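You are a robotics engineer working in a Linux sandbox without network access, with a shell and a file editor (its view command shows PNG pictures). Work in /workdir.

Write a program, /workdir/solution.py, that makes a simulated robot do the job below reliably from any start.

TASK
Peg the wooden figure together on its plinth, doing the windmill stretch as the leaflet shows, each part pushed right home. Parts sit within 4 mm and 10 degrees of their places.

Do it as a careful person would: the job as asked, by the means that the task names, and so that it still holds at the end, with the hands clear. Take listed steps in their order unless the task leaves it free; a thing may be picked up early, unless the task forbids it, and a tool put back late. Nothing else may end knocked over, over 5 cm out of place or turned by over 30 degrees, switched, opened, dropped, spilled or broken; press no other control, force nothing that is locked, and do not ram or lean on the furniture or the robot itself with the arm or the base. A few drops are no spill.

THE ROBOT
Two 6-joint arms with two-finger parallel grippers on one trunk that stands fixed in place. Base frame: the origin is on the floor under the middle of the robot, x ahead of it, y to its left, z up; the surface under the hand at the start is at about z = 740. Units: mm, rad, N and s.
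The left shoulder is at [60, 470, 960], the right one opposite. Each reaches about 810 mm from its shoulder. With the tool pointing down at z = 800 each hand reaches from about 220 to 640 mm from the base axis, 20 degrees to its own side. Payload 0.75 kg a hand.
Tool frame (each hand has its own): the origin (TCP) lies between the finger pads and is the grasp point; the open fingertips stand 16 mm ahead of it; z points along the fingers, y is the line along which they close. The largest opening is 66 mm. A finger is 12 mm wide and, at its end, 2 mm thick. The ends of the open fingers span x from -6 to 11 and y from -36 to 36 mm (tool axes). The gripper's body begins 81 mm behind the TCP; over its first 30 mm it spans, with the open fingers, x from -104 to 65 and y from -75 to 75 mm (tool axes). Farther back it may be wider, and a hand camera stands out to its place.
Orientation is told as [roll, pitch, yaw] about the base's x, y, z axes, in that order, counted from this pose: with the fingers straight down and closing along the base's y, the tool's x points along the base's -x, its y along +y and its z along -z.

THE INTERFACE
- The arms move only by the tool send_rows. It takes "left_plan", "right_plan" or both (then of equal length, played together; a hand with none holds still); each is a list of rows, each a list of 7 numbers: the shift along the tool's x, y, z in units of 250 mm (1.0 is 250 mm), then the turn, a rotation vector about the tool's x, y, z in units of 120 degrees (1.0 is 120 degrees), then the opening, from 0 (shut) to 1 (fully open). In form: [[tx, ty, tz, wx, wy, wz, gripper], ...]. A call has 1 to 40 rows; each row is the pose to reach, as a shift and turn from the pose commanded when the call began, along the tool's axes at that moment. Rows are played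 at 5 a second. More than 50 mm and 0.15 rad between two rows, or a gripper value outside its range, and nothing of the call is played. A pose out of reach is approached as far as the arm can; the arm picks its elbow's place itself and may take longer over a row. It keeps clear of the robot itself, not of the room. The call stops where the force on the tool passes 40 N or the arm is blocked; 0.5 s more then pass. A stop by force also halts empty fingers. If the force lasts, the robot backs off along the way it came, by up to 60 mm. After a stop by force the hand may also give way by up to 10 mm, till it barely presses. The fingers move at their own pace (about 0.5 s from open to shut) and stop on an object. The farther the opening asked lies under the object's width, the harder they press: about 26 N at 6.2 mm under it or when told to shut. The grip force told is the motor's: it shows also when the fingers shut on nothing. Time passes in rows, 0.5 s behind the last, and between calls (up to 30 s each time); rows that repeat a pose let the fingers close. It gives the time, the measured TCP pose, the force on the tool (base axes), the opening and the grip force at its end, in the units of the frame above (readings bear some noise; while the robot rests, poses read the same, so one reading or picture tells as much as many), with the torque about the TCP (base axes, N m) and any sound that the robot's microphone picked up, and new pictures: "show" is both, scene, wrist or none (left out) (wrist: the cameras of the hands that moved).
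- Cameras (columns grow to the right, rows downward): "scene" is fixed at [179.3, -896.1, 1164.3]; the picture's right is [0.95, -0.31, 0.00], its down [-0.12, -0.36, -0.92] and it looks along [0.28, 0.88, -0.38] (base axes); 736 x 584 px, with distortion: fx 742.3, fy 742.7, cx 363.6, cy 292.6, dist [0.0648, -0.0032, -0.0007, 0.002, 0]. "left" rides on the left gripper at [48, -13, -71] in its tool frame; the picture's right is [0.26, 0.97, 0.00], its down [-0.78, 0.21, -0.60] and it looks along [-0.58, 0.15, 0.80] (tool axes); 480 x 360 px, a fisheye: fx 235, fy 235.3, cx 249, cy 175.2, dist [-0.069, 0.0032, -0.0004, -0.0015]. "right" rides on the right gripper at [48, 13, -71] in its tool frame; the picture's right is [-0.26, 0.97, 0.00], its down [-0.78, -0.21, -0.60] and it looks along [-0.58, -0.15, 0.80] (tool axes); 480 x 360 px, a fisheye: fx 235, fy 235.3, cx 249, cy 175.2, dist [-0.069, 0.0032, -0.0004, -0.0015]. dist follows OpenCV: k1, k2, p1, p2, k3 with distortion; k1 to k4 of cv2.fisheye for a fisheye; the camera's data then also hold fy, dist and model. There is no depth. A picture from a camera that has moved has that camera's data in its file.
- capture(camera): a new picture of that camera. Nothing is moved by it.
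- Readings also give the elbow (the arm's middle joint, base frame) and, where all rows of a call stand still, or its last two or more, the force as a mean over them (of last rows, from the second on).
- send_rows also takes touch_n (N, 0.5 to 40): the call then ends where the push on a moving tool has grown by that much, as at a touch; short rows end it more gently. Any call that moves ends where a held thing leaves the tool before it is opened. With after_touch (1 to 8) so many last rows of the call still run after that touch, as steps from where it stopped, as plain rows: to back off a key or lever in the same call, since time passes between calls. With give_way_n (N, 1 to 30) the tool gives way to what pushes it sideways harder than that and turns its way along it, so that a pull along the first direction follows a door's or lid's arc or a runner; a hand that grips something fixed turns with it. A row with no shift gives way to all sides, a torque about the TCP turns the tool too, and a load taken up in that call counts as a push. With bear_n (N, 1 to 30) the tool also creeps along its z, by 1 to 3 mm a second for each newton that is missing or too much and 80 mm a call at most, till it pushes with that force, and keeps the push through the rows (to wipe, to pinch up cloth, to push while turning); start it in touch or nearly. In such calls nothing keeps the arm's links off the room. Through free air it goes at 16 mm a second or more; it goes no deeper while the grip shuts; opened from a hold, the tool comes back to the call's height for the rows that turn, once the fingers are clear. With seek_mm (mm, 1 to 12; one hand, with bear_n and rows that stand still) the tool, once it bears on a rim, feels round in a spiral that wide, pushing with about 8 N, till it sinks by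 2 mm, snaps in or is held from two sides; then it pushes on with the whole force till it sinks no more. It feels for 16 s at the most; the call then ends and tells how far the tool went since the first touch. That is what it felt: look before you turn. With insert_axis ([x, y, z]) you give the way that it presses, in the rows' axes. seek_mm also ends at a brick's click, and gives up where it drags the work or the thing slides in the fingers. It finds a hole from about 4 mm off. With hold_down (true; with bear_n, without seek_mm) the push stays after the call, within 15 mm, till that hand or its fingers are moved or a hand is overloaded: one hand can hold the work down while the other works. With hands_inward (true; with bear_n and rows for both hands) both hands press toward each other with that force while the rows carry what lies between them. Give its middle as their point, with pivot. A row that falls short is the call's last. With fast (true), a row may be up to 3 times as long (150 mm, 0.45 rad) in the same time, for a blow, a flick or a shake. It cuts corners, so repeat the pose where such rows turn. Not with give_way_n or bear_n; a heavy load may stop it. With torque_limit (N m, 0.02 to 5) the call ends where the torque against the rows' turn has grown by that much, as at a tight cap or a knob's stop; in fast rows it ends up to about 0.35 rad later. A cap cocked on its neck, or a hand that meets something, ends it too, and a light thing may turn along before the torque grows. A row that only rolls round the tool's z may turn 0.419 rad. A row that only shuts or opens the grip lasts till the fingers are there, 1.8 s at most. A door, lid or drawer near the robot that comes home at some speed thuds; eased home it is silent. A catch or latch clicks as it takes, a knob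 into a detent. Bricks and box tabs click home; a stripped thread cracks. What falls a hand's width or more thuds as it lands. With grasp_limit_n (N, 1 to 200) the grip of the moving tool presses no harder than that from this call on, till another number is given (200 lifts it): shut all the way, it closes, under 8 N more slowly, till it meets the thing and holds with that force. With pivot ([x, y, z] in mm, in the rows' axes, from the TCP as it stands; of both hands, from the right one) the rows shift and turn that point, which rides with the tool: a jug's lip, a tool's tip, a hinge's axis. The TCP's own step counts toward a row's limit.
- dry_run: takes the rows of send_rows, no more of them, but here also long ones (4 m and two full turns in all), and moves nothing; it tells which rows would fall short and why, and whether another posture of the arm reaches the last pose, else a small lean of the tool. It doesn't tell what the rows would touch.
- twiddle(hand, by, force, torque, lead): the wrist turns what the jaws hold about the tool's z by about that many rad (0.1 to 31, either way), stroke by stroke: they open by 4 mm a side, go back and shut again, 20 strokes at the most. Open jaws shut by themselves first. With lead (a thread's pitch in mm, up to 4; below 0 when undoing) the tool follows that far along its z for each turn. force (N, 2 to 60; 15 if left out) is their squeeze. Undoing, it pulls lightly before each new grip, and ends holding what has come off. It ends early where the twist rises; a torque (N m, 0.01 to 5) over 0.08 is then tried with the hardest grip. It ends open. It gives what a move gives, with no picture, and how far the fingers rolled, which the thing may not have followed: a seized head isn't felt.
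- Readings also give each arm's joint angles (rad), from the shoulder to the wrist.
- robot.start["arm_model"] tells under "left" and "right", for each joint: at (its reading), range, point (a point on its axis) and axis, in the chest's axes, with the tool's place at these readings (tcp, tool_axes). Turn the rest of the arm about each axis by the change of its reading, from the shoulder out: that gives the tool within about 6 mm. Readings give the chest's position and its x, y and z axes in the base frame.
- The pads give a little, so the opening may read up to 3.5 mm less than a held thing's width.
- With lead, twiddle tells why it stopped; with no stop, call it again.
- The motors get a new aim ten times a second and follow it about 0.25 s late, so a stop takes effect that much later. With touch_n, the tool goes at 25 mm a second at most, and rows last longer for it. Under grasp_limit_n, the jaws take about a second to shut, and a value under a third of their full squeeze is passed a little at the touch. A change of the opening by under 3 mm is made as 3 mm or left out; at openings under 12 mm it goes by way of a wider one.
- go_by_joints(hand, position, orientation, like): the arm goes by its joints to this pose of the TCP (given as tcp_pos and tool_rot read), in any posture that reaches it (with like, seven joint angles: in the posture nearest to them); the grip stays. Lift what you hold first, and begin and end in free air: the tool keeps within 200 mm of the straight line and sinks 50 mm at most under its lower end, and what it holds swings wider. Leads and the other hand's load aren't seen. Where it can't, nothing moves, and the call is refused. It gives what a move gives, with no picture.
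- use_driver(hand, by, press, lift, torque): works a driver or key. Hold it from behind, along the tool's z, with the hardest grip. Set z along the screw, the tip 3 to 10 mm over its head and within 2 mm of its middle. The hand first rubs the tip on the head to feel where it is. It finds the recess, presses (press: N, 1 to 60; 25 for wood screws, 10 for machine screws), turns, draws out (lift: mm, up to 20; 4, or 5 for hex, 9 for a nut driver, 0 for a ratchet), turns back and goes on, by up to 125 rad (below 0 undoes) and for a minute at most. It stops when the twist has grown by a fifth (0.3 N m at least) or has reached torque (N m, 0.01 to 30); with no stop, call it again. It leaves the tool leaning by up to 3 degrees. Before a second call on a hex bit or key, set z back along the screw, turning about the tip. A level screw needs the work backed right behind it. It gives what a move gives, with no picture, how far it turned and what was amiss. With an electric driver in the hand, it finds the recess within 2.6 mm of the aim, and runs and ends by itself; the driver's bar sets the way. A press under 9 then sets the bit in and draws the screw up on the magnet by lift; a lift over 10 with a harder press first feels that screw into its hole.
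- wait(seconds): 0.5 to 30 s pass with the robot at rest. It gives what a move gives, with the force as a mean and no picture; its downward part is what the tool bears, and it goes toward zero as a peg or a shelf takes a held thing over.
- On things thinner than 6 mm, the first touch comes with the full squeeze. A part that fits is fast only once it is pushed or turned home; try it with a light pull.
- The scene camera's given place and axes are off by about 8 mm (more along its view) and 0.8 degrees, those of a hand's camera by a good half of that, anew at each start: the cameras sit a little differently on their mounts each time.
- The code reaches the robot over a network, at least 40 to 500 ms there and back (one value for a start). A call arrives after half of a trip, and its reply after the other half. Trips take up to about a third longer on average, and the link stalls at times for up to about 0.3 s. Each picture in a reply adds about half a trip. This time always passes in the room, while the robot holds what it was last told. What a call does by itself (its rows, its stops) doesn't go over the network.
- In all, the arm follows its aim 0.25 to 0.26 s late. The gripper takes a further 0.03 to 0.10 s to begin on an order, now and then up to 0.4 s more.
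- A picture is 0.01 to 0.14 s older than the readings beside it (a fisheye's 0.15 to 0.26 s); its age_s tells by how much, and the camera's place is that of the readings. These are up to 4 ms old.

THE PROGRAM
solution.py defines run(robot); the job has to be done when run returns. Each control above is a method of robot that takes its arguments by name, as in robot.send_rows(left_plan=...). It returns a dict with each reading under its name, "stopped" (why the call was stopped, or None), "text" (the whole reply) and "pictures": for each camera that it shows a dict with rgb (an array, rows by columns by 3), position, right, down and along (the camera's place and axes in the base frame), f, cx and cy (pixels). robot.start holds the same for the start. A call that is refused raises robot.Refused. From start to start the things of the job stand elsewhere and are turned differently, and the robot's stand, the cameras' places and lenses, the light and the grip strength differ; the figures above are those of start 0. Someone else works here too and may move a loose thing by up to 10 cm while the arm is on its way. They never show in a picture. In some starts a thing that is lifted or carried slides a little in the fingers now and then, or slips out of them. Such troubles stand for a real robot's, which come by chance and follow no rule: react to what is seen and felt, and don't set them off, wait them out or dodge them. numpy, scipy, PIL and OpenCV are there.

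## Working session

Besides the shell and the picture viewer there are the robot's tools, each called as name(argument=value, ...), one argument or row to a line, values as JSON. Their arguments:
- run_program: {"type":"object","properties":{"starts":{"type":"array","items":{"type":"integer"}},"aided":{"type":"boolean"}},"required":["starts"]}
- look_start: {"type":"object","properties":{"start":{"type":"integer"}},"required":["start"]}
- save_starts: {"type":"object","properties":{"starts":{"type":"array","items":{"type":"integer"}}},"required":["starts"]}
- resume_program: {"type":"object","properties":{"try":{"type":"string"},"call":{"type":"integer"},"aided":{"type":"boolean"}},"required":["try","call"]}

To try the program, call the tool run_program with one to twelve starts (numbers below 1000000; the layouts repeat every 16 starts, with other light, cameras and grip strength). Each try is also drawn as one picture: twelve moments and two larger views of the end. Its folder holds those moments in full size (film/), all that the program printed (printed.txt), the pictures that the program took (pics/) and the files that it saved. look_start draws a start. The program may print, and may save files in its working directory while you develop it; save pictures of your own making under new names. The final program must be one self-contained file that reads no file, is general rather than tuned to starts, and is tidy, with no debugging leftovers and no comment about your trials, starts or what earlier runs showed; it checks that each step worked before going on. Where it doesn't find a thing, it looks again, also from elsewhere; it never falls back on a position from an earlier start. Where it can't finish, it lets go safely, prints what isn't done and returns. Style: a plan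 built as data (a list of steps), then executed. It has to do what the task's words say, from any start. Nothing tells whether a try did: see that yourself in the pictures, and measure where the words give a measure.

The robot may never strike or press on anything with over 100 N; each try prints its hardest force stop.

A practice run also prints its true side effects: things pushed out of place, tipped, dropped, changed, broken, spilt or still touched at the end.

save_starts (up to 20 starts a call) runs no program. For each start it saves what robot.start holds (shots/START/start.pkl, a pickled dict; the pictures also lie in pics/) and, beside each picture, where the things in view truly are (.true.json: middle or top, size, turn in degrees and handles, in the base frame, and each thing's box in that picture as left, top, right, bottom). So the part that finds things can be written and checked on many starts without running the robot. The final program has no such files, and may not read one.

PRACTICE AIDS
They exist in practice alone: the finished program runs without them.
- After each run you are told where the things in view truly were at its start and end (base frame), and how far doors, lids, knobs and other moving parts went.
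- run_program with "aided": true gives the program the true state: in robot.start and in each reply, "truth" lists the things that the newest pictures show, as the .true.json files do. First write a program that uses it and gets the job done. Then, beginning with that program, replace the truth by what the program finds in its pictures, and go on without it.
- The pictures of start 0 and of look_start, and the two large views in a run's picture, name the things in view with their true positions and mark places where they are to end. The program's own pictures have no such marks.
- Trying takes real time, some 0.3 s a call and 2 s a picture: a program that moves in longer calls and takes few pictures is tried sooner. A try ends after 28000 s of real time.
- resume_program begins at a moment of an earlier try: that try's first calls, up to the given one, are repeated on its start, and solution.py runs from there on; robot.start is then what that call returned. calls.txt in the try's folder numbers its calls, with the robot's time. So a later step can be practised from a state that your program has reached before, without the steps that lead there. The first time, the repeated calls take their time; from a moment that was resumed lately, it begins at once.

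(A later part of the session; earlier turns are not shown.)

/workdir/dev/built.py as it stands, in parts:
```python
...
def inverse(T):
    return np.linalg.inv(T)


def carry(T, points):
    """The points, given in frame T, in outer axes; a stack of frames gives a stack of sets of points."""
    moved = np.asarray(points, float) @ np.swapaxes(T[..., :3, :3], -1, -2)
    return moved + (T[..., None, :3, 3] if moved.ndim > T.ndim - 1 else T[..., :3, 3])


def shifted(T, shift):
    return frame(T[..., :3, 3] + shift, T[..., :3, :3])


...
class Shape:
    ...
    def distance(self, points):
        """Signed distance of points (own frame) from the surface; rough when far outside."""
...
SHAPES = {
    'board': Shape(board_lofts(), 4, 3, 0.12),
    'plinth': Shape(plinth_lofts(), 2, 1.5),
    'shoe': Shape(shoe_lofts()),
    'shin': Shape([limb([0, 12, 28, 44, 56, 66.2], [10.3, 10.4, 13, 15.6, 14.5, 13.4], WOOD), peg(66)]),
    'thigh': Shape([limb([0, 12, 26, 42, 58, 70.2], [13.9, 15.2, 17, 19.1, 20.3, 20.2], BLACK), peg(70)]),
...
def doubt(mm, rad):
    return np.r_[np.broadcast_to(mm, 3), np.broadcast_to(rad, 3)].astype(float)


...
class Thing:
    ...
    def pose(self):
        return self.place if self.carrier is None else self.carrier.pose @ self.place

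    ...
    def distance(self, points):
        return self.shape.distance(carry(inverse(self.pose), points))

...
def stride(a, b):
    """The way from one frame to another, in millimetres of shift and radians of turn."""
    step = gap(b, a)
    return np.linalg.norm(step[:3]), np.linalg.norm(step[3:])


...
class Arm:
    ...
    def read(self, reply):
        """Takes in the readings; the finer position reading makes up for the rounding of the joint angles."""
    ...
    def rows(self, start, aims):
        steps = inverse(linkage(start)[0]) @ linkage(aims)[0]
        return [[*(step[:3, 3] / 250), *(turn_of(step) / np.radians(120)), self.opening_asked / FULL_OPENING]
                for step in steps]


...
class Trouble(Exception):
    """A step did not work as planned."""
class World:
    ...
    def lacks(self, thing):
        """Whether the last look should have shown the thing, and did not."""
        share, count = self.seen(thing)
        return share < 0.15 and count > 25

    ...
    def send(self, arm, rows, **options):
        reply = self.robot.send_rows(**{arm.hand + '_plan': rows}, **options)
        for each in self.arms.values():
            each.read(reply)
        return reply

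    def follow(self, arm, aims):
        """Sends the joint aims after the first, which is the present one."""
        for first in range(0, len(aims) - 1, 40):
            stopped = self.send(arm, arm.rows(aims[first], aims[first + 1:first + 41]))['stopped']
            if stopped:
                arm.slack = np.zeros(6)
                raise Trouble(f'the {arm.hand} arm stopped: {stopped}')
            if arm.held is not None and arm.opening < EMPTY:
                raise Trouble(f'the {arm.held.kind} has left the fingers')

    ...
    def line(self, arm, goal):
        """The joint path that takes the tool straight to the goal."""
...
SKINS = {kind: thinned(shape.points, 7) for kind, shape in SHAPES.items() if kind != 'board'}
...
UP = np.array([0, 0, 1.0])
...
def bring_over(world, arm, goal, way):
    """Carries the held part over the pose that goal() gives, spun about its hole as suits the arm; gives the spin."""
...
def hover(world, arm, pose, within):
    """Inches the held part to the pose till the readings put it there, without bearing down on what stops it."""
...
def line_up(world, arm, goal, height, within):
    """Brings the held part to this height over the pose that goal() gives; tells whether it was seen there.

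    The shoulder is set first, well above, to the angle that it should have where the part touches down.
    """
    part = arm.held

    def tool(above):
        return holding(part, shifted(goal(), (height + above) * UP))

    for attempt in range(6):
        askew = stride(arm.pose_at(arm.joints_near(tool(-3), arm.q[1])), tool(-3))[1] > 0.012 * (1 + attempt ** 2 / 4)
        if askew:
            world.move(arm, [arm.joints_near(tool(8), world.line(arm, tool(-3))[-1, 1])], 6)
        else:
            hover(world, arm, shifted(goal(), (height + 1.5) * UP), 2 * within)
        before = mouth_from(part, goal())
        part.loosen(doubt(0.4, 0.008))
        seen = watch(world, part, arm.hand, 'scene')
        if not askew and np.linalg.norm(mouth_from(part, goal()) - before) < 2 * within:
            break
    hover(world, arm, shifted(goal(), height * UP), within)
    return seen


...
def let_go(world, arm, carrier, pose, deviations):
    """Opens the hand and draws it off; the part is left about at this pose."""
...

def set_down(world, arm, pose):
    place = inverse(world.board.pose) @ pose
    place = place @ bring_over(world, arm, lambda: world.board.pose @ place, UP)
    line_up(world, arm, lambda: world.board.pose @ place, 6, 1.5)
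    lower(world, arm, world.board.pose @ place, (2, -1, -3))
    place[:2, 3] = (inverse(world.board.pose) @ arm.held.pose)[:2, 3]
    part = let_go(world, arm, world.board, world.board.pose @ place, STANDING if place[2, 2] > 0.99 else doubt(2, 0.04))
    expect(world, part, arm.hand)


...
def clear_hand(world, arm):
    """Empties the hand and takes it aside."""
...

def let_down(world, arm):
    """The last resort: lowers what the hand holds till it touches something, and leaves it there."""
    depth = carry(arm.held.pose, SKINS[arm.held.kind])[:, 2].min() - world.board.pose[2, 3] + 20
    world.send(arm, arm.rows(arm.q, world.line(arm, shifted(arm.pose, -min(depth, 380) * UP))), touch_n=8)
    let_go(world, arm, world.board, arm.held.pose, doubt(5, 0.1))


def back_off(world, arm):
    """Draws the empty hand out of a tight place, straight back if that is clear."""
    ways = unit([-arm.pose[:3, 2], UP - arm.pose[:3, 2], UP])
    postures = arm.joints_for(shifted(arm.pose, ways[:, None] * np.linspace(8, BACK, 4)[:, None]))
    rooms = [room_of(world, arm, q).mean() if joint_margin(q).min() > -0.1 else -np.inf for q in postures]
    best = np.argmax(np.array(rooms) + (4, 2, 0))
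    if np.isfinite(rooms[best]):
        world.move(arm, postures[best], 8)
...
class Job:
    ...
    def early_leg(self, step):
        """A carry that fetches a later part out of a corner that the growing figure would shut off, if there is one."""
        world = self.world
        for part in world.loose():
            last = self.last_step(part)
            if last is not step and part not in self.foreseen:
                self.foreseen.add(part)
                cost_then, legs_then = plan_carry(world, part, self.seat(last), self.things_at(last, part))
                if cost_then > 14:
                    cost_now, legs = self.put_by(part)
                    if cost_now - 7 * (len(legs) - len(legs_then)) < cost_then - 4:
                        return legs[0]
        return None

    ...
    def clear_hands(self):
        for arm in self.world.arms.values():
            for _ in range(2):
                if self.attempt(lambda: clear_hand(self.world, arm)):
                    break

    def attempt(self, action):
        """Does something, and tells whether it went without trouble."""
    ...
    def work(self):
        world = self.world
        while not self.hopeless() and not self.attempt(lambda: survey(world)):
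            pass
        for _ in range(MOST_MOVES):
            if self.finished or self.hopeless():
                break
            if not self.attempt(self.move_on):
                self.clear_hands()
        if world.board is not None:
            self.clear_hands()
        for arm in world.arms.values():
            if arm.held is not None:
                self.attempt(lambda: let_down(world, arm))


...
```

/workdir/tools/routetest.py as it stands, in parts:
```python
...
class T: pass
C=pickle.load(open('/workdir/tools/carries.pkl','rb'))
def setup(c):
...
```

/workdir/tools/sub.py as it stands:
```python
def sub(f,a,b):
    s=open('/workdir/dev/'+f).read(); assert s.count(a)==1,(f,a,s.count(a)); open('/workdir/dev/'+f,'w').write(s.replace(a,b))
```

```bash
cd /workdir && grep -E "RESULT|Error|STOP" runs/058_start223/notes.txt | cut -c1-260
```

```text
[657] RESULT right 55 t 1045.4 w 64.8 rise 11.0 [ 0.1 -0.2 -1.4] 22:31 22:31 22:31 22:31 22:31 22:31 22:31 22:31 22:31 22:31 22:31 22:31 22:32 23:32 14:38
[697] RESULT right 45 t 1099.7 w 64.8 rise 15.0 [ 0.2  0.4 -0.7] 22:30 22:30 22:30 22:30 22:30 22:30 22:30 22:30 22:30 22:30 22:30 22:31 22:31 22:31 13:40
[705] RESULT no right 35
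[739] RESULT left 55 t 1164.0 w 64.8 rise 11.0 [-0.2 -0.  -0.7] 22:29 22:29 22:29 21:29 22:29 22:29 22:29 22:29 22:29 22:29 22:29 22:29 22:30 23:30 13:38
[776] RESULT left 45 t 1214.7 w 64.8 rise 12.0 [ 0.3 -0.2 -0.9] 22:29 22:29 22:29 22:29 22:29 22:29 22:29 21:29 22:29 22:29 22:29 22:29 22:29 22:29 13:39
[813] RESULT left 35 t 1266.8 w 65.2 rise 11.0 [ 0.9 -0.3 -1.2] 22:29 22:29 23:29 22:29 22:29 22:29 22:29 22:29 22:29 22:29 22:29 22:29 22:29 22:29 13:38
[852] RESULT left 25 t 1319.6 w 64.8 rise 12.0 [-0.7  0.3 -0.2] 22:29 22:29 22:29 22:29 22:29 22:29 22:29 22:29 22:29 21:29 22:29 22:29 22:29 22:29 13:38
[894] RESULT right 55 t 1382.9 w 65.0 rise 12.0 [ 1.3 -0.4  1.2] 22:31 22:31 22:31 22:31 22:31 22:31 21:31 22:31 22:31 21:31 22:31 22:31 22:31 22:31 13:39
[931] RESULT right 45 t 1433.8 w 64.8 rise 14.0 [ 0.8  0.1 -0.4] 22:29 22:29 22:29 21:29 22:29 22:29 22:29 22:29 22:29 22:29 22:29 22:30 22:30 22:30 14:40
[971] RESULT left 55 t 1496.6 w 65.0 rise 12.0 [ 0.1 -0.1 -1.2] 22:29 22:29 22:29 22:29 22:29 22:29 22:29 22:29 22:29 22:29 22:29 22:29 22:29 21:29 13:38
[1008] RESULT left 35 t 1548.3 w 64.8 rise 12.0 [-0.5 -0.6  0.3] 22:29 22:29 22:29 21:29 22:29 22:29 22:29 22:29 22:29 22:29 22:29 21:29 22:29 22:29 13:38
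```

```bash
cd /workdir && cat dev/find.py dev/belief.py
```

```text
from holds import *

# ---------------------------------------------------------------- finding the board

BOARD_TOP = 749


def guess_board(views):
    """How well the kit board fits, and its rough frame: a green oblong that faces the robot, with a black mat on it."""
    cell, height = 6, 18
    x, y = np.meshgrid(np.arange(-50, 1050, cell), np.arange(-800, 800, cell), indexing='ij')
    maps = []
    for colour, z in ((GREEN, 0), (BLACK, height)):
        points = np.dstack([x, y, np.full(x.shape, BOARD_TOP + z)])
        cells = [(view, view.cells(view.project(points))) for view in views]
        votes = sum((2 * view.chance(*at)[colour] - 1) * view.clear[at] for view, at in cells)
        maps.append((votes / np.maximum(1, sum(view.clear[at] for view, at in cells)) ** 0.5).astype(np.float32))
    offsets = np.dstack(np.meshgrid(*[np.arange(-68, 69) * cell] * 2, indexing='ij'))
    best = -np.inf, None
    for yaw in np.radians(np.arange(-80, 81, 5)):
        local = offsets @ rot_z(yaw)[:2, :2]
        beyond = (np.abs(local - BOARD_MIDDLE) - BOARD_HALF).max(-1)
        mat, plinth = (np.abs(local) < (85, 65)).all(-1), (np.abs(local) < (100, 80)).all(-1)
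        green = np.where(beyond < 0, 1 - 2.0 * plinth, -0.5 * (beyond < 45))
        fit = sum(cv2.filter2D(votes, -1, kernel, borderType=cv2.BORDER_CONSTANT)
                  for votes, kernel in zip(maps, (green, 2.0 * mat))) / (np.abs(green).sum() + 2 * mat.sum())
        at = np.unravel_index(np.argmax(fit), fit.shape)
        if fit[at] > best[0]:
            best = fit[at], frame([x[at], y[at], BOARD_TOP], rot_z(yaw))
    return best


# ---------------------------------------------------------------- finding the parts

STANDING = doubt([2.5, 2.5, 0.3], [0.004, 0.004, 0.08])
# How surely a part must have been seen: from afar, after one closer look, and after two.
SURE = (1.15, 1.0, 0.85)
SPECKS = {kind: SHAPES[kind].specks(64) for kind in HOLDS}
PAINTS = {kind: [colour for colour in TINTS if (colours == colour).mean() > 0.2]
          for kind, (_, _, colours) in SPECKS.items()}


class Clues:
    """How much each pixel of some views speaks for a part of each colour, in percent, given the known things."""

    def __init__(self, world, views, known):
        self.views, self.maps = views, []
        for view in views:
            chance = view.chance()
            akin = np.tensordot(AKIN, chance, 1)
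            gain, free = 2 * akin - 1, view.clear.astype(np.float32)
            for thing in known:
                if thing is world.board or not view.covers(thing):
                    continue
                inside = np.zeros_like(view.clear)
                hull = cv2.convexHull(np.rint(view.project(carry(thing.pose, SKINS[thing.kind]))).astype(np.int32))
                cv2.fillConvexPoly(inside, hull, 1)
                inside = cv2.dilate(inside, np.ones((3, 3))) > 0
                if thing is world.plinth:
                    own = chance[:, inside][[BLACK, BROWN, HAIR]].sum(0)
                    gain[:, inside] = np.where(gain[:, inside] > 0, gain[:, inside] * (1 - own), gain[:, inside])
                else:
                    free[inside] *= np.clip(1 - 1.3 * akin[:, inside][PAINTS[thing.kind] + [WOOD]].max(0), 0, 1)
            free *= 100
            gain *= free
            self.maps.append((np.rint(gain, out=gain).astype(np.int8), np.rint(free).astype(np.int8)))

    def hint(self, kind, points):
        """How much the views agree that these points lie inside such a part."""
        votes = 0
        for view, (gain, _) in zip(self.views, self.maps):
            votes = votes + gain[PAINTS[kind]].max(0)[view.cells(view.project(points))] / 100
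        return votes

    def fit(self, kind, poses):
        """For each pose, up to 1: how well the part's colours fill its outline and end there."""
        points, normals, colours = SPECKS[kind]
        points, normals = carry(poses, points), normals @ np.swapaxes(poses[:, :3, :3], 1, 2)
        total, seen = 0, 0.4
        for view, (gain, free) in zip(self.views, self.maps):
            eye = view.pose[:3, 3]
            pixel = np.linalg.norm(points[:, :1] - eye, axis=-1) / view.focal[0]
            facing = (unit(eye - points) * normals).sum(-1)
            share = np.where(facing > -0.1, 0.4 + facing, 0)
            share /= share.sum(1, keepdims=True)
            rim = np.maximum(0, 0.4 - np.abs(facing))
            inner = view.cells(view.project(points - normals * (0.5 + pixel)[..., None]))
            outer = view.cells(view.project(points + normals * (2 + 1.5 * pixel)[..., None]))
            spill = (rim * np.maximum(gain[(colours, *outer)], 0)).sum(1) / (rim.sum(1) + 0.1)
            weight = np.minimum(1, 1.2 / pixel[:, 0]) / 100
            total = total + weight * ((share * gain[(colours, *inner)]).sum(1) - 0.8 * spill)
            seen = seen + weight * (share * free[inner]).sum(1)
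        return total / seen


def grounded(kind, places):
    """The places, in the board's frame, raised or lowered till the part touches the table, the board or the plinth."""
    points = carry(places, SPECKS[kind][0])
    on_board = (np.abs(points[..., :2] - BOARD_MIDDLE) < BOARD_HALF).all(-1)
    on_plinth = (np.abs(points[..., :2]) < (88, 68)).all(-1)
    ground = np.where(on_plinth, 18, np.where(on_board, 0, -BOARD_THICKNESS))
    return shifted(places, (ground - points[..., 2]).max(1)[:, None] * UP)


def jostled(kind, poses, mm, rad, rng):
    """The poses, shifted and turned at random about the part's middle."""
    middles = carry(poses, SHAPES[kind].centre)
    R = Rotation.from_rotvec(rng.normal(size=middles.shape) * rad).as_matrix() @ poses[:, :3, :3]
    return frame(middles + rng.normal(size=middles.shape) * mm - R @ SHAPES[kind].centre, R)


def distinct(kind, poses, fits, count, apart):
    """Indices of the best poses, no two of them alike."""
    marks = carry(poses, [(0, 0, 0), (0, 0, 50), (0, 0, 0) if kind in ROUND else (40, 0, 0)]).reshape(len(poses), -1)
    chosen, fits = [], fits.copy()
    while len(chosen) < count and np.isfinite(fits.max()):
        chosen.append(np.argmax(fits))
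        fits[np.linalg.norm(marks - marks[chosen[-1]], axis=1) < apart] = -np.inf
    return chosen


def guess_places(world, clues, kind):
    """A few likely poses of such a part, standing or lying anywhere on or beside the board."""
    rng, shape, count = world.rng, SHAPES[kind], 3000
    postures = np.array([np.eye(3)] * 5 + [RESTS[kind][:3, :3], rot_x(np.pi)]
                        + [rot(angle) for rot in (rot_x, rot_y) for angle in (-np.pi / 2, np.pi / 2)])
    heights = np.array([-((shape.points - shape.centre) @ R[2]).min() for R in postures])
    grid = np.dstack(np.meshgrid(np.arange(-230, 310, 6), np.arange(-450, 451, 6), 0))
    spots = grid + heights[:, None, None, None] * UP
    points = carry(world.board.pose, spots.reshape(-1, 3))
    hints = np.where(points[:, 0] > STAND_FRONT + 30, clues.hint(kind, points), 0).reshape(spots.shape[:-1])
    odds = np.maximum(hints, 0.01).astype(float) ** 3
    odds /= ndimage.gaussian_filter(odds.mean(0), 5) ** 0.6 + 0.01
    picked = np.unravel_index(rng.choice(odds.size, count, p=odds.ravel() / odds.sum()), odds.shape)
    R = rot_z(rng.uniform(0, 2 * np.pi, count)) @ postures[picked[0]]
    places = grounded(kind, frame(spots[picked] - R @ shape.centre, R))
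    for keep, size in ((40, 1), (24, 0.7), (14, 0.5), (8, 0.35), (6, 0.25), (4, 0.15), (3, 0)):
        places = places[distinct(kind, places, clues.fit(kind, world.board.pose @ places), keep, 25)]
        if size:
            many = np.repeat(places, 500 // len(places), 0)
            rad = size * np.where(rng.random((len(many), 1)) < 0.5, (0, 0, 0.5), (0.3, 0.3, 0.3))
            places = np.concatenate([places, grounded(kind, jostled(kind, many, 6 * size, rad, rng))])
    return world.board.pose @ places


def trace_alone(views, kind, pose, deviations, known, reach=8):
    """Fits one part to the edges in views whose cameras are settled; gives its pose and the share of edges found."""
    belief, views = Belief(), [copy.copy(view) for view in views]
    for view in views:
        view.camera = Thing(belief, 'camera', view.pose, doubt(0.3, 0.001))
    part = Thing(belief, kind, pose, deviations)
    traces = belief.absorb(views, [part], [*known, part], reach)
    return part.pose, sum(trace.matches() for trace in traces) / (sum(len(trace.points) for trace in traces) + 15)


def refit(world, views, part, near):
    """Seeks a part close to these poses, and, if held, swung or hanging; gives its pose and its share of edges."""
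    known = [thing for thing in world.things if thing is not part]
    clues, poses = Clues(world, views, known), np.array(near)
    for size in (1, 0.6, 0.4, 0.25, 0.15):
        many = np.repeat(poses, 600 // len(poses), 0)
        poses = np.concatenate([poses, jostled(part.kind, many, 6 * size, 0.2 * size, world.rng)])
        poses = poses[distinct(part.kind, poses, clues.fit(part.kind, poses), 5, 6)]
    guesses = [*near, *poses]
    if isinstance(part.carrier, Arm):
        pivot, angles = carry(part.carrier.pose, TIP), np.arange(-2, 2, 0.05)
        rise = unit(pivot - part.middle)
        swung = part.carrier.pose @ frame(TIP, rot_y(angles)) @ frame(-TIP) @ part.place
        hanging = frame(pivot, rot_z(angles) @ turn(unit(np.cross(rise, UP)) * slant(rise))) @ frame(-pivot) @ part.pose
        for poses, count in ((swung, 6), (hanging, 3)):
            guesses.extend(poses[distinct(part.kind, poses, clues.fit(part.kind, poses), count, 8)])
    fits = [trace_alone(views, part.kind, guess, doubt(2.5, 0.06), known, 16) for guess in guesses]
    return max(fits, key=lambda found: found[1])


def find_part(world, views, kind, known):
    """The best pose for one more such part, how surely it was seen, and how far that pose may be off."""
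    clues, found = Clues(world, views, known), []
    for guess in guess_places(world, clues, kind):
        pose, edges = trace_alone(views, kind, guess, doubt(3, 0.1), known)
        deviations, place = doubt(3, 0.08), inverse(world.board.pose) @ pose
        if place[2, 2] > 0.97 and abs(place[2, 3]) < 6:
            upright = frame(place[:3, 3] * (1, 1, 0), rot_z(np.arctan2(place[1, 0], place[0, 0])))
            standing_pose, standing_edges = trace_alone(views, kind, world.board.pose @ upright, STANDING, known)
            if standing_edges > 0.9 * edges:
                pose, edges, deviations = standing_pose, standing_edges, STANDING
        found.append((edges + clues.fit(kind, pose[None])[0], pose, deviations))
    return max(found, key=lambda each: each[0])


# ---------------------------------------------------------------- looking about


def park(world, arm):
    """Takes the arm aside, to where it hides least of the board from the scene camera."""
    if arm.parked is None:
        spots = np.array([(x, arm.side * y, z) for x, y in ((290, 470), (280, 560), (240, 630), (280, 380))
                          for z in (1040, 1130)])
        postures = arm.joints_for(frame(spots, DOWN))
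        centres, radii = arm.balls(postures, FULL_OPENING)
        eye = world.cameras['scene'].pose[:3, 3]
        targets = [(x, y, z) for x in (-100, 25, 150) for y in (-250, -100, 0, 100, 250)
                   for z in (20, 20 + 200 * (y == 0))]
        rays, centres = unit(carry(world.board.pose, targets) - eye), centres[:, radii > 0] - eye
        hidden = (np.linalg.norm(np.cross(centres[:, :, None], rays), axis=-1) < radii[radii > 0, None]).any(1).sum(1)
        arm.parked = postures[np.argmin(hidden + 0.3 * np.arange(len(spots)) + 99 * (joint_margin(postures) < 0))]
    if way_length(arm.q, arm.parked) > 40:
        travel(world, arm, arm.parked)


def vantage(world, arm, target, earlier, far):
    """A posture from which the hand's camera sees the target from about this far, and from a new side."""
    choices = np.meshgrid(np.radians(AROUND), np.radians([15, 28, 40, 50]), np.array([0.85, 1, 1.2]) * far)
    heading, tilt, reach = np.reshape(choices, (3, -1))
    ways = (rot_z(heading) @ rot_y(-tilt)) @ -UP
    R = rot_z(heading) @ rot_y(0.3 - tilt) @ DOWN
    eyes = target - ways * reach[:, None]
    postures = arm.joints_for(frame(eyes - R @ arm.camera.place[:3, 3], R))
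    novelty = np.full(len(ways), 0.7)
    for eye in earlier:
        novelty = np.minimum(novelty, np.linalg.norm(ways - unit(target - eye), axis=1))
    costs = (way_length(arm.q, postures) / 4000 + np.abs(reach / far - 1) / 2 + np.abs(tilt - 0.6) / 3
             + np.abs(postures[:, [3, 5]]).sum(1) / 12 - novelty)
    usable = np.flatnonzero(joint_margin(postures) > 0.05)
    for i in usable[np.argsort(costs[usable])]:
        if room_of(world, arm, postures[i:i + 1])[0] >= ROOMY:
            return postures[i]
    return None


def look_over(world, arm, targets, far=360, earlier=()):
    """Views of each of these places from the hand's camera; the belief is corrected by what they show."""
    views = []
    arm.opening_asked = FULL_OPENING
    for target in targets:
        posture = vantage(world, arm, target, [view.pose[:3, 3] for view in [*earlier, *views]], far)
        if posture is not None:
            travel(world, arm, posture)
            views += world.look(arm.hand, enough=0.8)
    return views


def look_at(world, target, far, earlier):
    """A view of the place from the nearer hand, and from another side than the earlier views."""
    arm = min(world.arms.values(), key=lambda each: np.linalg.norm(each.shoulder - target))
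    park(world, world.other(arm))
    return look_over(world, arm, [target], far, earlier)


def locate(world, kind, views, sweeps):
    """Adds one more part of this kind to the world; looks closer at what may be one, and then at the sweeps."""
    sweeps, visited = list(sweeps), []
    while True:
        sure, pose, deviations = find_part(world, views, kind, standing(world))
        middle = carry(pose, SHAPES[kind].centre)
        visits = sum(np.linalg.norm(middle - place) < 50 for place in visited)
        if sure > SURE[min(visits, 2)]:
            return world.add(kind, world.board, pose, deviations)
        if sure > 0.6 and visits < 2 and len(visited) < 6:
            visited.append(middle)
            target, far = middle, 240
        elif sweeps:
            target, far = carry(world.board.pose, sweeps.pop(0)), 320
        else:
            return None
        views[:] = views[-13:] + look_at(world, target, far, views)


SWEEPS = [(x, y, 20) for x in (-110, 130) for y in (-230, 0, 230)] + [(0, -380, 10), (0, 380, 10)]
# The parts of the kit, the large ones first, so that none is taken for a smaller one.
STOCK = ['trunk', 'hip block', 'pegged arm', 'wristband arm', 'thigh', 'thigh', 'shin', 'shin', 'head', 'shoe', 'shoe']


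def missing(world):
    kinds = list(STOCK)
    for thing in world.things[2:]:
        kinds.remove(thing.kind)
    return kinds


def take_stock(world, views, near=None):
    """Finds the parts whose places are not known, looking near this point of the board first."""
    sweeps = SWEEPS if near is None else sorted(SWEEPS, key=lambda sweep: np.linalg.norm(sweep - near))
    for kind in missing(world):
        sure, pose, deviations = find_part(world, views, kind, standing(world))
        if sure > SURE[0]:
            world.add(kind, world.board, pose, deviations)
    for kind in missing(world):
        locate(world, kind, views, sweeps)


def find_board(world):
    """Finds the board and the plinth; where the first pictures do not show them, from other places."""
    pictures = world.robot.start['pictures']
    for y in (250, 450, 120, None):
        views = [world.view(name, pictures.get(name)) for name in world.cameras]
        fit, pose = guess_board(views)
        world.board = world.add('board', None, pose, doubt([18, 18, 3], [1e-4, 1e-4, 0.05]))
        world.plinth = world.add('plinth', world.board, pose, doubt([2, 2, 0.1], [1e-4, 1e-4, 0.02]))
        world.absorb(views[-1:])
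        if fit > 0.15 and world.seen(world.plinth)[0] > 0.33:
            return
        world.belief.retract()
        if y is None and fit > 0.3:
            return
        world.things, world.board, world.plinth = [], None, None
        if y is None:
            raise Trouble('the kit board is not to be seen')
        for arm in world.arms.values():
            world.glide(arm, frame([290, arm.side * y, 1080], DOWN), 30)
        pictures = {}


def follow_plinth(world):
    """Finds the plinth anew if the last look missed it; tells whether it, or the whole board, has been moved."""
    def missed():
        share, count = world.seen(world.plinth)
        return share < 0.35 and count > 40

    views = world.look('scene') if missed() else None
    return missed() and any(world.reconsider(views, thing.slots, doubt([40, 40, 0], [0, 0, 0.15]))
                            for thing in (world.plinth, world.board))


def survey(world):
    """Looks the board over with every camera and finds the parts."""
    if world.board is None:
        for arm in world.arms.values():
            world.find_fingers(arm)
        find_board(world)
    views = []
    for arm in world.arms.values():
        park(world, world.other(arm))
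        targets = [(x, arm.side * y, 20) for x, y in ((-30, 0), (-40, 190), (50, 190))]
        views += look_over(world, arm, carry(world.board.pose, targets))
    park(world, arm)
    views += world.look('scene')
    for name, camera in world.cameras.items():
        world.greens[name] = np.median([view.green for view in views if view.camera is camera], 0)
    take_stock(world, views)
from kit import *

# ---------------------------------------------------------------- what is known, and how well


def doubt(mm, rad):
    return np.r_[np.broadcast_to(mm, 3), np.broadcast_to(rad, 3)].astype(float)


class Belief:
    """One joint Gaussian over the errors of the arms, the cameras and the things."""

    def __init__(self):
        self.covariance, self.members, self.before = np.zeros((0, 0)), [], None

    def enrol(self, member, deviations):
        start = len(self.covariance)
        self.covariance = np.pad(self.covariance, (0, len(deviations)))
        self.members.append(member)
        slots = slice(start, len(self.covariance))
        self.fade(slots, 0, deviations)
        return slots

    def fade(self, slots, share, deviations):
        """Keeps a share of what is known of these errors, and adds new ones."""
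        self.covariance[slots] *= share
        self.covariance[:, slots] *= share
        self.covariance[slots, slots] += np.diag(np.square(deviations) + 1e-10)

    def link(self, view, thing):
        """How the errors nudge a thing against the camera of a view."""
        return thing.jacobian() - lever(thing.pose[:3, 3] - view.pose[:3, 3]) @ view.camera.jacobian()

    def correct(self, step, views=()):
        for member in self.members:
            member.correct(step[member.slots])
        for view in views:
            view.pose = view.camera.pose

    def absorb(self, views, things, blockers, reach=24, guess=0):
        """Fits everything to the things' edges in the views, from a guess at the errors; gives the last traces."""
        prior, moved = np.linalg.inv(self.covariance), np.zeros(len(self.covariance)) + guess
        self.before = self.covariance, moved
        self.correct(moved, views)
        pairs = [(view, thing, self.link(view, thing)) for view in views for thing in things if view.covers(thing)]
        traces, information = [], prior
        for round_number in range(8):
            traces = [Trace(view, thing, blockers, link @ self.covariance @ link.T, reach)
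                      for view, thing, link in pairs]
            for sharpness in (0.8, 0.5, 0.35, 0.25):
                information, gradient = prior.copy(), prior @ moved
                for trace, (_, _, link) in zip(traces, pairs):
                    weight, pull = trace.evidence(sharpness)
                    information += link.T @ weight @ link
                    gradient += link.T @ pull
                step = -np.linalg.solve(information, gradient)
                moved += step
                self.correct(step, views)
            widest = max([trace.reach for trace in traces], default=0)
            if widest <= 3 and round_number:
                break
            reach = max(3, int(widest * 0.62))
        covariance = np.linalg.inv(information)
        self.covariance = (covariance + covariance.T) / 2
        return traces

    def retract(self):
        """Takes back what was absorbed last."""
        self.covariance, moved = self.before
        self.correct(-moved)


class Thing:
    """A frame, with or without a shape, at an uncertain place on its carrier (the room if None)."""

    def __init__(self, belief, kind, place, deviations=None, carrier=None):
        self.belief, self.kind, self.shape = belief, kind, SHAPES.get(kind)
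        self.place, self.carrier = place, carrier
        self.slots = None if deviations is None else belief.enrol(self, deviations)

    @property
    def pose(self):
        return self.place if self.carrier is None else self.carrier.pose @ self.place

    def put(self, carrier, pose, deviations):
        """Forgets what was known: the thing is about at this pose, and rides on this carrier from now on."""
        self.carrier, self.place = carrier, inverse(carrier.pose) @ pose
        self.belief.fade(self.slots, 0, deviations)

    def loosen(self, deviations):
        self.belief.fade(self.slots, 1, deviations)

    def loosen_about(self, point, angles):
        """Allows for turns of about these sizes round a point of the carrier."""
        steps = lever(self.place[:3, 3] - point)[:, 3:] * angles
        self.belief.covariance[self.slots, self.slots] += steps @ steps.T

    def correct(self, step):
        self.place = nudged(self.place, step)

    def jacobian(self):
        outer, J = np.eye(4), np.zeros((6, len(self.belief.covariance)))
        if self.carrier is not None:
            outer = self.carrier.pose
            J = lever(outer[:3, :3] @ self.place[:3, 3]) @ self.carrier.jacobian()
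        if self.slots is not None:
            J[:, self.slots] = np.kron(np.eye(2), outer[:3, :3])
        return J

    def hides(self, points, eye):
        back = inverse(self.pose)
        return self.shape.hides(carry(back, points), carry(back, eye))

    def distance(self, points):
        return self.shape.distance(carry(inverse(self.pose), points))

    @property
    def middle(self):
        return carry(self.pose, self.shape.centre)
```

```bash
cd /workdir && cat > /tmp/l.py <<'EOF'
import re,glob
n=0
for f in sorted(glob.glob('/workdir/runs/0[3-5]*/notes.txt')):
    L=open(f).read().split('\n'); on=False; looks={}
    for l in L:
        if '- bring' in l: on=True; n+=1; dest=None
        if 'LOWER' in l or 'TROUBLE' in l or 'neck' in l or '== take' in l: on=False
        m=re.match(r'\[(\d+)\]    look ((?:\d+/\d+ )+)(.*)',l)
        if on and m:
            a=[list(map(int,x.split('/'))) for x in m[2].split()]; looks[m[1]]=(sum(x[0] for x in a),sum(x[1] for x in a),m[3][:150])
    bad=[(k,v) for k,v in looks.items() if v[1]>25 and v[0]<.15*v[1]]
    for k,v in bad[:3]: print(f[14:-10],k,*v)
print(n)
EOF
python3 /tmp/l.py
```

```text
036_start72 460 15 188 trunk mid[481.7  -7.3 813.9] rel[-8.8  0.8 24.4  0.2  0.4 -0.5] grip[-5.4  6.2  4.6 -2.  -6.1  5.6] true [478 -11 810] yaw40 tilt46 foot707 
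037_start83 510 23 228 trunk mid[447.6  -3.1 816.1] rel[-15.6  -1.1  28.7   4.8   0.3   2.1] grip[-0.9  0.1 -0.2 -0.6  7.  -1. ] true [447  -6 818] yaw0 tilt56 foot715 
037_start83 528 3 92 trunk mid[448.1  -4.  802.5] rel[-8.3 -2.7 16.6  4.3  0.5  2.8] grip[-32.4  -0.9 -51.8   0.   61.9  -1.7] true [450  -7 802] yaw1 tilt39 foot701 
037_start88 361 1 104 shoe mid[ 340.7 -306.4  804.7] rel[-2.1  0.9 39.5  0.5 -0.1 -0.4] grip[ 7.2  2.2 -8.3 -2.3 20.5  3.3] true [ 356 -271  814] yaw266 tilt41 foot778 BAD 
037_start88 364 0 107 shoe mid[ 341.3 -307.4  778.4] rel[-0.6  1.5 13.8 -1.7 -0.1 -0.8] grip[ 7.2  2.2 -8.3 -2.3 20.5  3.3] true [ 357 -272  788] yaw265 tilt39 foot752 BAD 
037_start88 366 0 105 shoe mid[ 341.4 -307.3  778.4] rel[-0.7  1.6 13.7 -1.7 -0.1 -0.8] grip[ 7.2  2.2 -8.4 -2.3 20.5  3.3] true [ 357 -271  788] yaw265 tilt39 foot752 BAD 
042_start79 526 7 167 trunk mid[351.7  52.1 821.6] rel[-19.1  -0.7  30.8   2.4   1.5   1. ] grip[ 2.   0.5 -1.2 -1.  -0.7 -1.2] true [357  35 828] yaw-37 tilt23 foot737 
042_start79 529 8 159 trunk mid[353.   49.9 803. ] rel[-5.6  2.6 14.   0.2  0.4 -0.9] grip[ 1.8  0.3 -1.2 -1.2 -0.7 -1.5] true [358  33 810] yaw-40 tilt22 foot721 
042_start79 604 23 244 trunk mid[413.7  52.3 828.4] rel[-21.7   3.5  35.3   1.1  -0.8   0.5] grip[-47.1   3.6  32.9 -15.4 -28.5 -17.4] true [462  84 847] yaw7 tilt20 foot769
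053_start2017 474 22 180 trunk mid[528.   47.5 822.2] rel[-22.4  -5.1  26.1  -0.3   0.2  -0.8] grip[-41.3  -0.2  56.8  -7.4 -33.8  -7.2] true [555  55 825] yaw-61 tilt37 foot7
053_start2017 477 15 177 trunk mid[526.4  37.3 802.7] rel[-6.2  0.3 12.9 -0.2  1.4 -0.6] grip[-41.3  -0.2  56.9  -7.3 -33.7  -7.1] true [553  45 805] yaw-61 tilt38 foot702 
053_start2017 480 21 176 trunk mid[528.   39.  801.7] rel[-8.  -0.5 11.2  0.1  1.5 -0.2] grip[-41.2  -0.4  57.2  -7.1 -33.7  -7.2] true [554  47 804] yaw-60 tilt38 foot700 
053_start2041 434 8 125 hip block mid[ 374.4 -272.   785.8] rel[ 4.2  1.  15.1  1.3 -0.4 -0.5] grip[ -3.1   2.1  -6.4 -26.   12.    7.4] true [ 382 -267  781] yaw239 tilt37 f
054_start181 607 10 218 trunk mid[543.4 186.9 815.7] rel[ 0.2 -6.2 33.6  1.1 -0.1  1.1] grip[-32.8  -0.4  27.4 -37.7 -19.1 -46.7] true [572 214 828] yaw-62 tilt45 foot722 
056_start223 783 0 59 trunk mid[530.2  52.1 845.3] rel[-27.1  -2.4  25.9   0.3   0.1  -0.4] grip[ 4.7 -0.3  3.5 -1.3 -2.6 -1.6] true [537  57 802] yaw-76 tilt34 foot703 
056_start223 786 2 66 trunk mid[534.3  51.1 832.5] rel[-13.2   3.6  15.9  -3.1  -1.2  -1.7] grip[ 4.7 -0.4  3.5 -0.9 -2.5 -1.2] true [541  53 789] yaw-77 tilt29 foot695 BAD
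056_start223 789 2 71 trunk mid[534.6  51.2 832.2] rel[-12.9   3.9  15.7  -3.1  -1.3  -1.6] grip[ 4.7 -0.4  3.5 -0.9 -2.5 -1.2] true [541  52 789] yaw-77 tilt29 foot695 BAD
1149
```

```bash
cd /workdir && cat > /tmp/e.py <<'EOF'
import sys; sys.path[:0]=['/workdir/tools']
from sub import sub
sub('handle.py','''    for attempt in range(6):
        askew = stride(''','''    for attempt in range(6):
        if world.lacks(part):
            return False
        askew = stride(''')
sub('handle.py','''    hover(world, arm, shifted(goal(), height * UP), within)
    return seen
''','''    if seen:
        hover(world, arm, shifted(goal(), height * UP), within)
    return seen
''')
sub('handle.py','''def set_down(world, arm, pose):
    place = inverse(world.board.pose) @ pose
    place = place @ bring_over(world, arm, lambda: world.board.pose @ place, UP)
    line_up(world, arm, lambda: world.board.pose @ place, 6, 1.5)
''','''def let_down(world, arm):
    """Lowers what the hand holds, however it hangs, till it touches something, and leaves it there."""
    depth = carry(arm.held.pose, SKINS[arm.held.kind])[:, 2].min() - world.board.pose[2, 3] + 20
    world.send(arm, arm.rows(arm.q, world.line(arm, shifted(arm.pose, -min(depth, 380) * UP))), touch_n=8)
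    let_go(world, arm, world.board, arm.held.pose, doubt(5, 0.1))


def set_down(world, arm, pose):
    place = inverse(world.board.pose) @ pose
    place = place @ bring_over(world, arm, lambda: world.board.pose @ place, UP)
    line_up(world, arm, lambda: world.board.pose @ place, 6, 1.5)
    if world.lacks(arm.held):
        return let_down(world, arm)
''')
sub('handle.py','''def let_down(world, arm):
    """The last resort: lowers what the hand holds till it touches something, and leaves it there."""
    depth = carry(arm.held.pose, SKINS[arm.held.kind])[:, 2].min() - world.board.pose[2, 3] + 20
    world.send(arm, arm.rows(arm.q, world.line(arm, shifted(arm.pose, -min(depth, 380) * UP))), touch_n=8)
    let_go(world, arm, world.board, arm.held.pose, doubt(5, 0.1))


''','')
sub('world.py','''        for each in self.arms.values():
            each.read(reply)
        return reply
''','''        for each in self.arms.values():
            each.read(reply)
        if reply['stopped']:
            arm.slack = np.zeros(6)
        return reply
''')
sub('world.py','''                arm.slack = np.zeros(6)
                raise Trouble(f'the {arm.hand} arm stopped''','''                raise Trouble(f'the {arm.hand} arm stopped''')
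sub('job.py','''        for arm in self.world.arms.values():
            for _ in range(2):
                if self.attempt(lambda: clear_hand(self.world, arm)):
                    break
''','''        world = self.world
        for arm in world.arms.values():
            if not any(self.attempt(lambda: clear_hand(world, arm)) for _ in range(3)) and arm.held is not None:
                self.attempt(lambda: let_down(world, arm))
                self.attempt(lambda: clear_hand(world, arm))
''')
sub('job.py','''            self.clear_hands()
        for arm in world.arms.values():
            if arm.held is not None:
                self.attempt(lambda: let_down(world, arm))
''','''            self.clear_hands()
''')
EOF
python3 /tmp/e.py && python3 tools/build.py && rm dev/hook.py && echo /workdir/runs/056_start223/ck_997.pkl > dev/resume.txt && python3 - <<'EOF'
import sys; sys.path[:0]=['/workdir/dev']
from built import *
s=SHAPES['trunk']; g=np.stack(np.meshgrid(np.arange(-50,130,2.),np.arange(-45,45,2.),np.arange(0,120,2.)),-1).reshape(-1,3)
print(g[s.distance(g)<0].mean(0))
from scipy.spatial import ConvexHull,Delaunay
h=Delaunay(s.points[(s.points[:,0]>-24)&(s.points[:,2]<107)]); m=h.find_simplex(g)>=0; print(g[m].mean(0))
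EOF
```

```text
2595 lines
[39.9842342  -0.18333825 62.15946382]
[43.20449179  0.         60.24930472]
```

resume_program(
  try="056_start223",
  call=997,
  aided=true,
)

```text
start 223: the program ran to its end; ended at 2161 s after 139 calls; force stops 0; side effects: fig trunk on the floor; picture: runs/059_start223/film.png
truly, at the start (base frame, mm): toy shoe middle [360.0, 94.0, 766.0], turned 5.0 degrees; toy shoe middle [423.0, -417.0, 766.0], turned -2.0 degrees; figure shin middle [435.0, 32.0, 787.0], turned -92.0 degrees; figure shin middle [331.0, -168.0, 787.0], turned -113.0 degrees; figure thigh middle [651.0, 137.0, 789.0], turned -89.0 degrees; figure thigh middle [405.0, -240.0, 789.0], turned -163.0 degrees; hip block middle [536.0, -274.0, 771.0], turned 87.0 degrees; pegged arm middle [600.0, 140.0, 821.0], turned -90.0 degrees; figure trunk middle [548.0, 50.0, 807.0], turned -90.0 degrees; wristband arm middle [610.0, -380.0, 813.0], turned -90.0 degrees; figure head middle [623.0, -127.0, 780.0], turned -10.0 degrees; massage knob middle [341.0, -740.0, 753.0], turned 90.0 degrees; massage knob middle [341.0, -680.0, 753.0], turned 90.0 degrees; massage knob middle [341.0, -800.0, 753.0], turned 90.0 degrees; massage knob middle [341.0, -620.0, 753.0], turned 90.0 degrees; machine housing middle [461.0, -710.0, 765.0], turned -90.0 degrees
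truly, at the end (base frame, mm): toy shoe middle [501.0, -159.0, 784.0], turned -88.0 degrees; toy shoe middle [501.0, -93.0, 784.0], turned -90.0 degrees; figure shin middle [515.0, -158.0, 829.0], turned -125.0 degrees; figure shin middle [514.0, -92.0, 829.0], turned -63.0 degrees; hip block middle [515.0, -125.0, 949.0], turned 91.0 degrees; pegged arm middle [415.0, -126.0, 839.0], turned -155.0 degrees; figure trunk middle [938.0, 632.0, 34.0], turned 89.0 degrees; wristband arm middle [610.0, -380.0, 813.0], turned -90.0 degrees; figure head middle [319.0, -63.0, 768.0], turned -121.0 degrees; kneading disc middle [370.0, -525.0, 751.0], turned -90.0 degrees; massage knob middle [341.0, -620.0, 753.0], turned 90.0 degrees; massage knob middle [341.0, -680.0, 753.0], turned 90.0 degrees; kneading disc middle [488.0, -525.0, 751.0], turned -90.0 degrees; massage knob middle [341.0, -740.0, 753.0], turned 90.0 degrees; machine housing middle [461.0, -710.0, 765.0], turned -90.0 degrees; idler gear middle [595.0, -510.0, 750.0], turned -90.0 degrees
['trunk', 'wristband arm', 'head']
```

```bash
cd /workdir && grep -E "TROUBLE|STOP|== |INSPECT|PUT AWAY|find |plan |let go|Error" runs/059_start223/notes.txt | cut -c1-170 | sed -n 1,100p
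```

```text
[998]    find trunk 0.00 1 views [ 287.  -462.9  797.8] tilt 0 true [938 632  34] yaw179 tilt92 foot-26
[998]    find trunk 0.00 1 views [ 352.9 -511.1  797.8] tilt 0 true [938 632  34] yaw179 tilt92 foot-26
[1000]    find trunk 0.05 2 views [239.2 318.4 794.7] tilt 6 true [938 632  34] yaw179 tilt92 foot-26
[1003]    find trunk -0.10 3 views [ 753.6 -246.6  798.7] tilt 50 true [938 632  34] yaw179 tilt92 foot-26
[1006]    find trunk -0.22 4 views [ 725.8 -250.5  791.5] tilt 89 true [938 632  34] yaw179 tilt92 foot-26
[1009]    find trunk -0.25 5 views [ 715.8 -244.5  798.1] tilt 75 true [938 632  34] yaw179 tilt92 foot-26
[1011]    find trunk -0.28 6 views [ 727.2 -260.4  812.4] tilt 91 true [938 632  34] yaw179 tilt92 foot-26
[1014]    find trunk -0.29 7 views [ 737.4 -258.2  806.4] tilt 54 true [938 632  34] yaw179 tilt92 foot-26
[1017]    find trunk -0.39 8 views [ 724.4 -254.4  815.8] tilt 56 true [938 632  34] yaw179 tilt92 foot-26
[1020]    find trunk -0.37 9 views [ 721.9 -261.2  817.5] tilt 64 
[1020] TROUBLE no trunk is to be seen
[1022]    find trunk 0.00 1 views [ 377.9 -121.1  824.8] tilt 0 
[1022]    find trunk 0.00 1 views [ 485.1 -439.4  789.5] tilt 90 
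[1024]    find trunk 0.00 2 views [ 595.4 -558.   780.3] tilt 23 
[1026]    find trunk 0.01 3 views [ 477.6 -122.   819.8] tilt 26 
[1029]    find trunk -0.24 4 views [ 725.5 -269.9  774.5] tilt 29 true [938 632  34] yaw179 tilt92 foot-26
[1032]    find trunk 0.03 5 views [ 482.2 -128.1  818.8] tilt 50 true [938 632  34] yaw179 tilt92 foot-26
[1034]    find trunk -0.12 6 views [ 527.9 -121.1  852.4] tilt 104 true [938 632  34] yaw179 tilt92 foot-26
[1037]    find trunk 0.00 7 views [ 495.3 -531.8  817.9] tilt 114 true [938 632  34] yaw179 tilt92 foot-26
[1040]    find trunk -0.18 8 views [ 521.7 -121.8  851. ] tilt 94 true [938 632  34] yaw179 tilt92 foot-26
[1043]    find trunk -0.20 9 views [ 515.9 -136.9  852. ] tilt 104 true [938 632  34] yaw179 tilt92 foot-26
[1043] TROUBLE no trunk is to be seen
[1045]    find trunk 0.00 1 views [ 257.7 -210.8  780.5] tilt 90 true [938 632  34] yaw179 tilt92 foot-26
[1045]    find trunk 0.00 1 views [ 245.9 -114.7  824.3] tilt 90 true [938 632  34] yaw179 tilt92 foot-26
[1047]    find trunk 0.04 2 views [452.8 -80.8 802.2] tilt 111 true [938 632  34] yaw179 tilt92 foot-26
[1049]    find trunk 0.00 3 views [ 476.2 -516.5  817.5] tilt 119 true [938 632  34] yaw179 tilt92 foot-26
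[1052]    find trunk 0.00 4 views [ 494.9 -538.5  809.2] tilt 75 true [938 632  34] yaw179 tilt92 foot-26
[1055]    find trunk 0.17 5 views [ 463.5 -128.6  832.6] tilt 47 true [938 632  34] yaw179 tilt92 foot-26
[1057]    find trunk -0.06 6 views [ 529.9 -125.7  829.9] tilt 83 true [938 632  34] yaw179 tilt92 foot-26
[1060]    find trunk -0.09 7 views [ 518.1 -117.9  852.5] tilt 97 true [938 632  34] yaw179 tilt92 foot-26
[1063]    find trunk -0.22 8 views [ 522.9 -122.7  851.1] tilt 96 true [938 632  34] yaw179 tilt92 foot-26
[1066]    find trunk -0.12 9 views [ 524.6 -118.8  849.4] tilt 98 true [938 632  34] yaw179 tilt92 foot-26
[1066] TROUBLE no trunk is to be seen
[1068]    find trunk 0.00 1 views [ 311.3 -408.9  833.7] tilt 90 true [938 632  34] yaw179 tilt92 foot-26
[1068]    find trunk 0.00 1 views [384.2   4.9 789.5] tilt 90 true [938 632  34] yaw179 tilt92 foot-26
[1070]    find trunk 0.20 2 views [446.4 -28.4 806.7] tilt 0 true [938 632  34] yaw179 tilt92 foot-26
[1072]    find trunk 0.01 3 views [ 489.7 -531.6  828.6] tilt 92 true [938 632  34] yaw179 tilt92 foot-26
[1075]    find trunk 0.10 4 views [ 454.4 -133.7  827.3] tilt 68 true [938 632  34] yaw179 tilt92 foot-26
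[1078]    find trunk -0.20 5 views [492.  -95.4 803.6] tilt 115 true [938 632  34] yaw179 tilt92 foot-26
[1080]    find trunk 0.00 6 views [ 549.8 -585.8  805.3] tilt 146 true [938 632  34] yaw179 tilt92 foot-26
[1083]    find trunk -0.39 7 views [ 734.2 -258.3  804.9] tilt 52 true [938 632  34] yaw179 tilt92 foot-26
[1086]    find trunk -0.32 8 views [ 529.4 -135.   855.7] tilt 92 true [938 632  34] yaw179 tilt92 foot-26
[1089]    find trunk -0.28 9 views [ 514.4 -141.3  847.3] tilt 106 true [938 632  34] yaw179 tilt92 foot-26
[1089] TROUBLE no trunk is to be seen
[1091]    find trunk 0.00 1 views [ 317.8 -180.9  833.2] tilt 90 true [938 632  34] yaw179 tilt92 foot-26
[1091]    find trunk 0.00 1 views [ 479.9 -133.3  824.7] tilt 0 true [938 632  34] yaw179 tilt92 foot-26
[1093]    find trunk -0.02 2 views [327.5  82.1 814.5] tilt 16 true [938 632  34] yaw179 tilt92 foot-26
[1095]    find trunk 0.00 3 views [762.9 292.1 780.1] tilt 90 true [938 632  34] yaw179 tilt92 foot-26
[1098]    find trunk -0.28 4 views [ 729.8 -258.1  807.7] tilt 87 true [938 632  34] yaw179 tilt92 foot-26
[1101]    find trunk -0.16 5 views [ 481.4 -104.6  809.7] tilt 135 true [938 632  34] yaw179 tilt92 foot-26
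[1103]    find trunk -0.16 6 views [ 500.3 -142.   855. ] tilt 103 true [938 632  34] yaw179 tilt92 foot-26
[1106]    find trunk -0.37 7 views [ 742.  -258.1  800.3] tilt 51 true [938 632  34] yaw179 tilt92 foot-26
[1109]    find trunk -0.26 8 views [ 516.  -132.1  857.5] tilt 100 true [938 632  34] yaw179 tilt92 foot-26
[1112]    find trunk -0.34 9 views [ 510.8 -146.1  854.3] tilt 102 true [938 632  34] yaw179 tilt92 foot-26
[1112] TROUBLE no trunk is to be seen
[1114]    find trunk 0.00 1 views [ 359.7 -235.   817.7] tilt 0 true [938 632  34] yaw179 tilt92 foot-26
[1114]    find trunk 0.09 1 views [475.5 -90.3 806.3] tilt 91 true [938 632  34] yaw179 tilt92 foot-26
[1116]    find trunk 0.05 2 views [508.3 -94.6 856.7] tilt 85 true [938 632  34] yaw179 tilt92 foot-26
[1118]    find trunk -0.26 3 views [ 751.8 -229.4  784.5] tilt 74 true [938 632  34] yaw179 tilt92 foot-26
[1121]    find trunk -0.27 4 views [ 739.5 -240.8  811.2] tilt 58 true [938 632  34] yaw179 tilt92 foot-26
[1124]    find trunk -0.18 5 views [ 429.6 -141.9  836. ] tilt 117 true [938 632  34] yaw179 tilt92 foot-26
[1126]    find trunk -0.13 6 views [ 506.1 -140.7  848.8] tilt 117 true [938 632  34] yaw179 tilt92 foot-26
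[1129]    find trunk -0.33 7 views [ 523.  -116.3  821.1] tilt 51 true [938 632  34] yaw179 tilt92 foot-26
[1132]    find trunk -0.22 8 views [ 510.3 -123.4  829.7] tilt 145 true [938 632  34] yaw179 tilt92 foot-26
[1135]    find trunk -0.19 9 views [ 525.7 -109.4  826.5] tilt 146 true [938 632  34] yaw179 tilt92 foot-26
[1135] TROUBLE no trunk is to be seen
```

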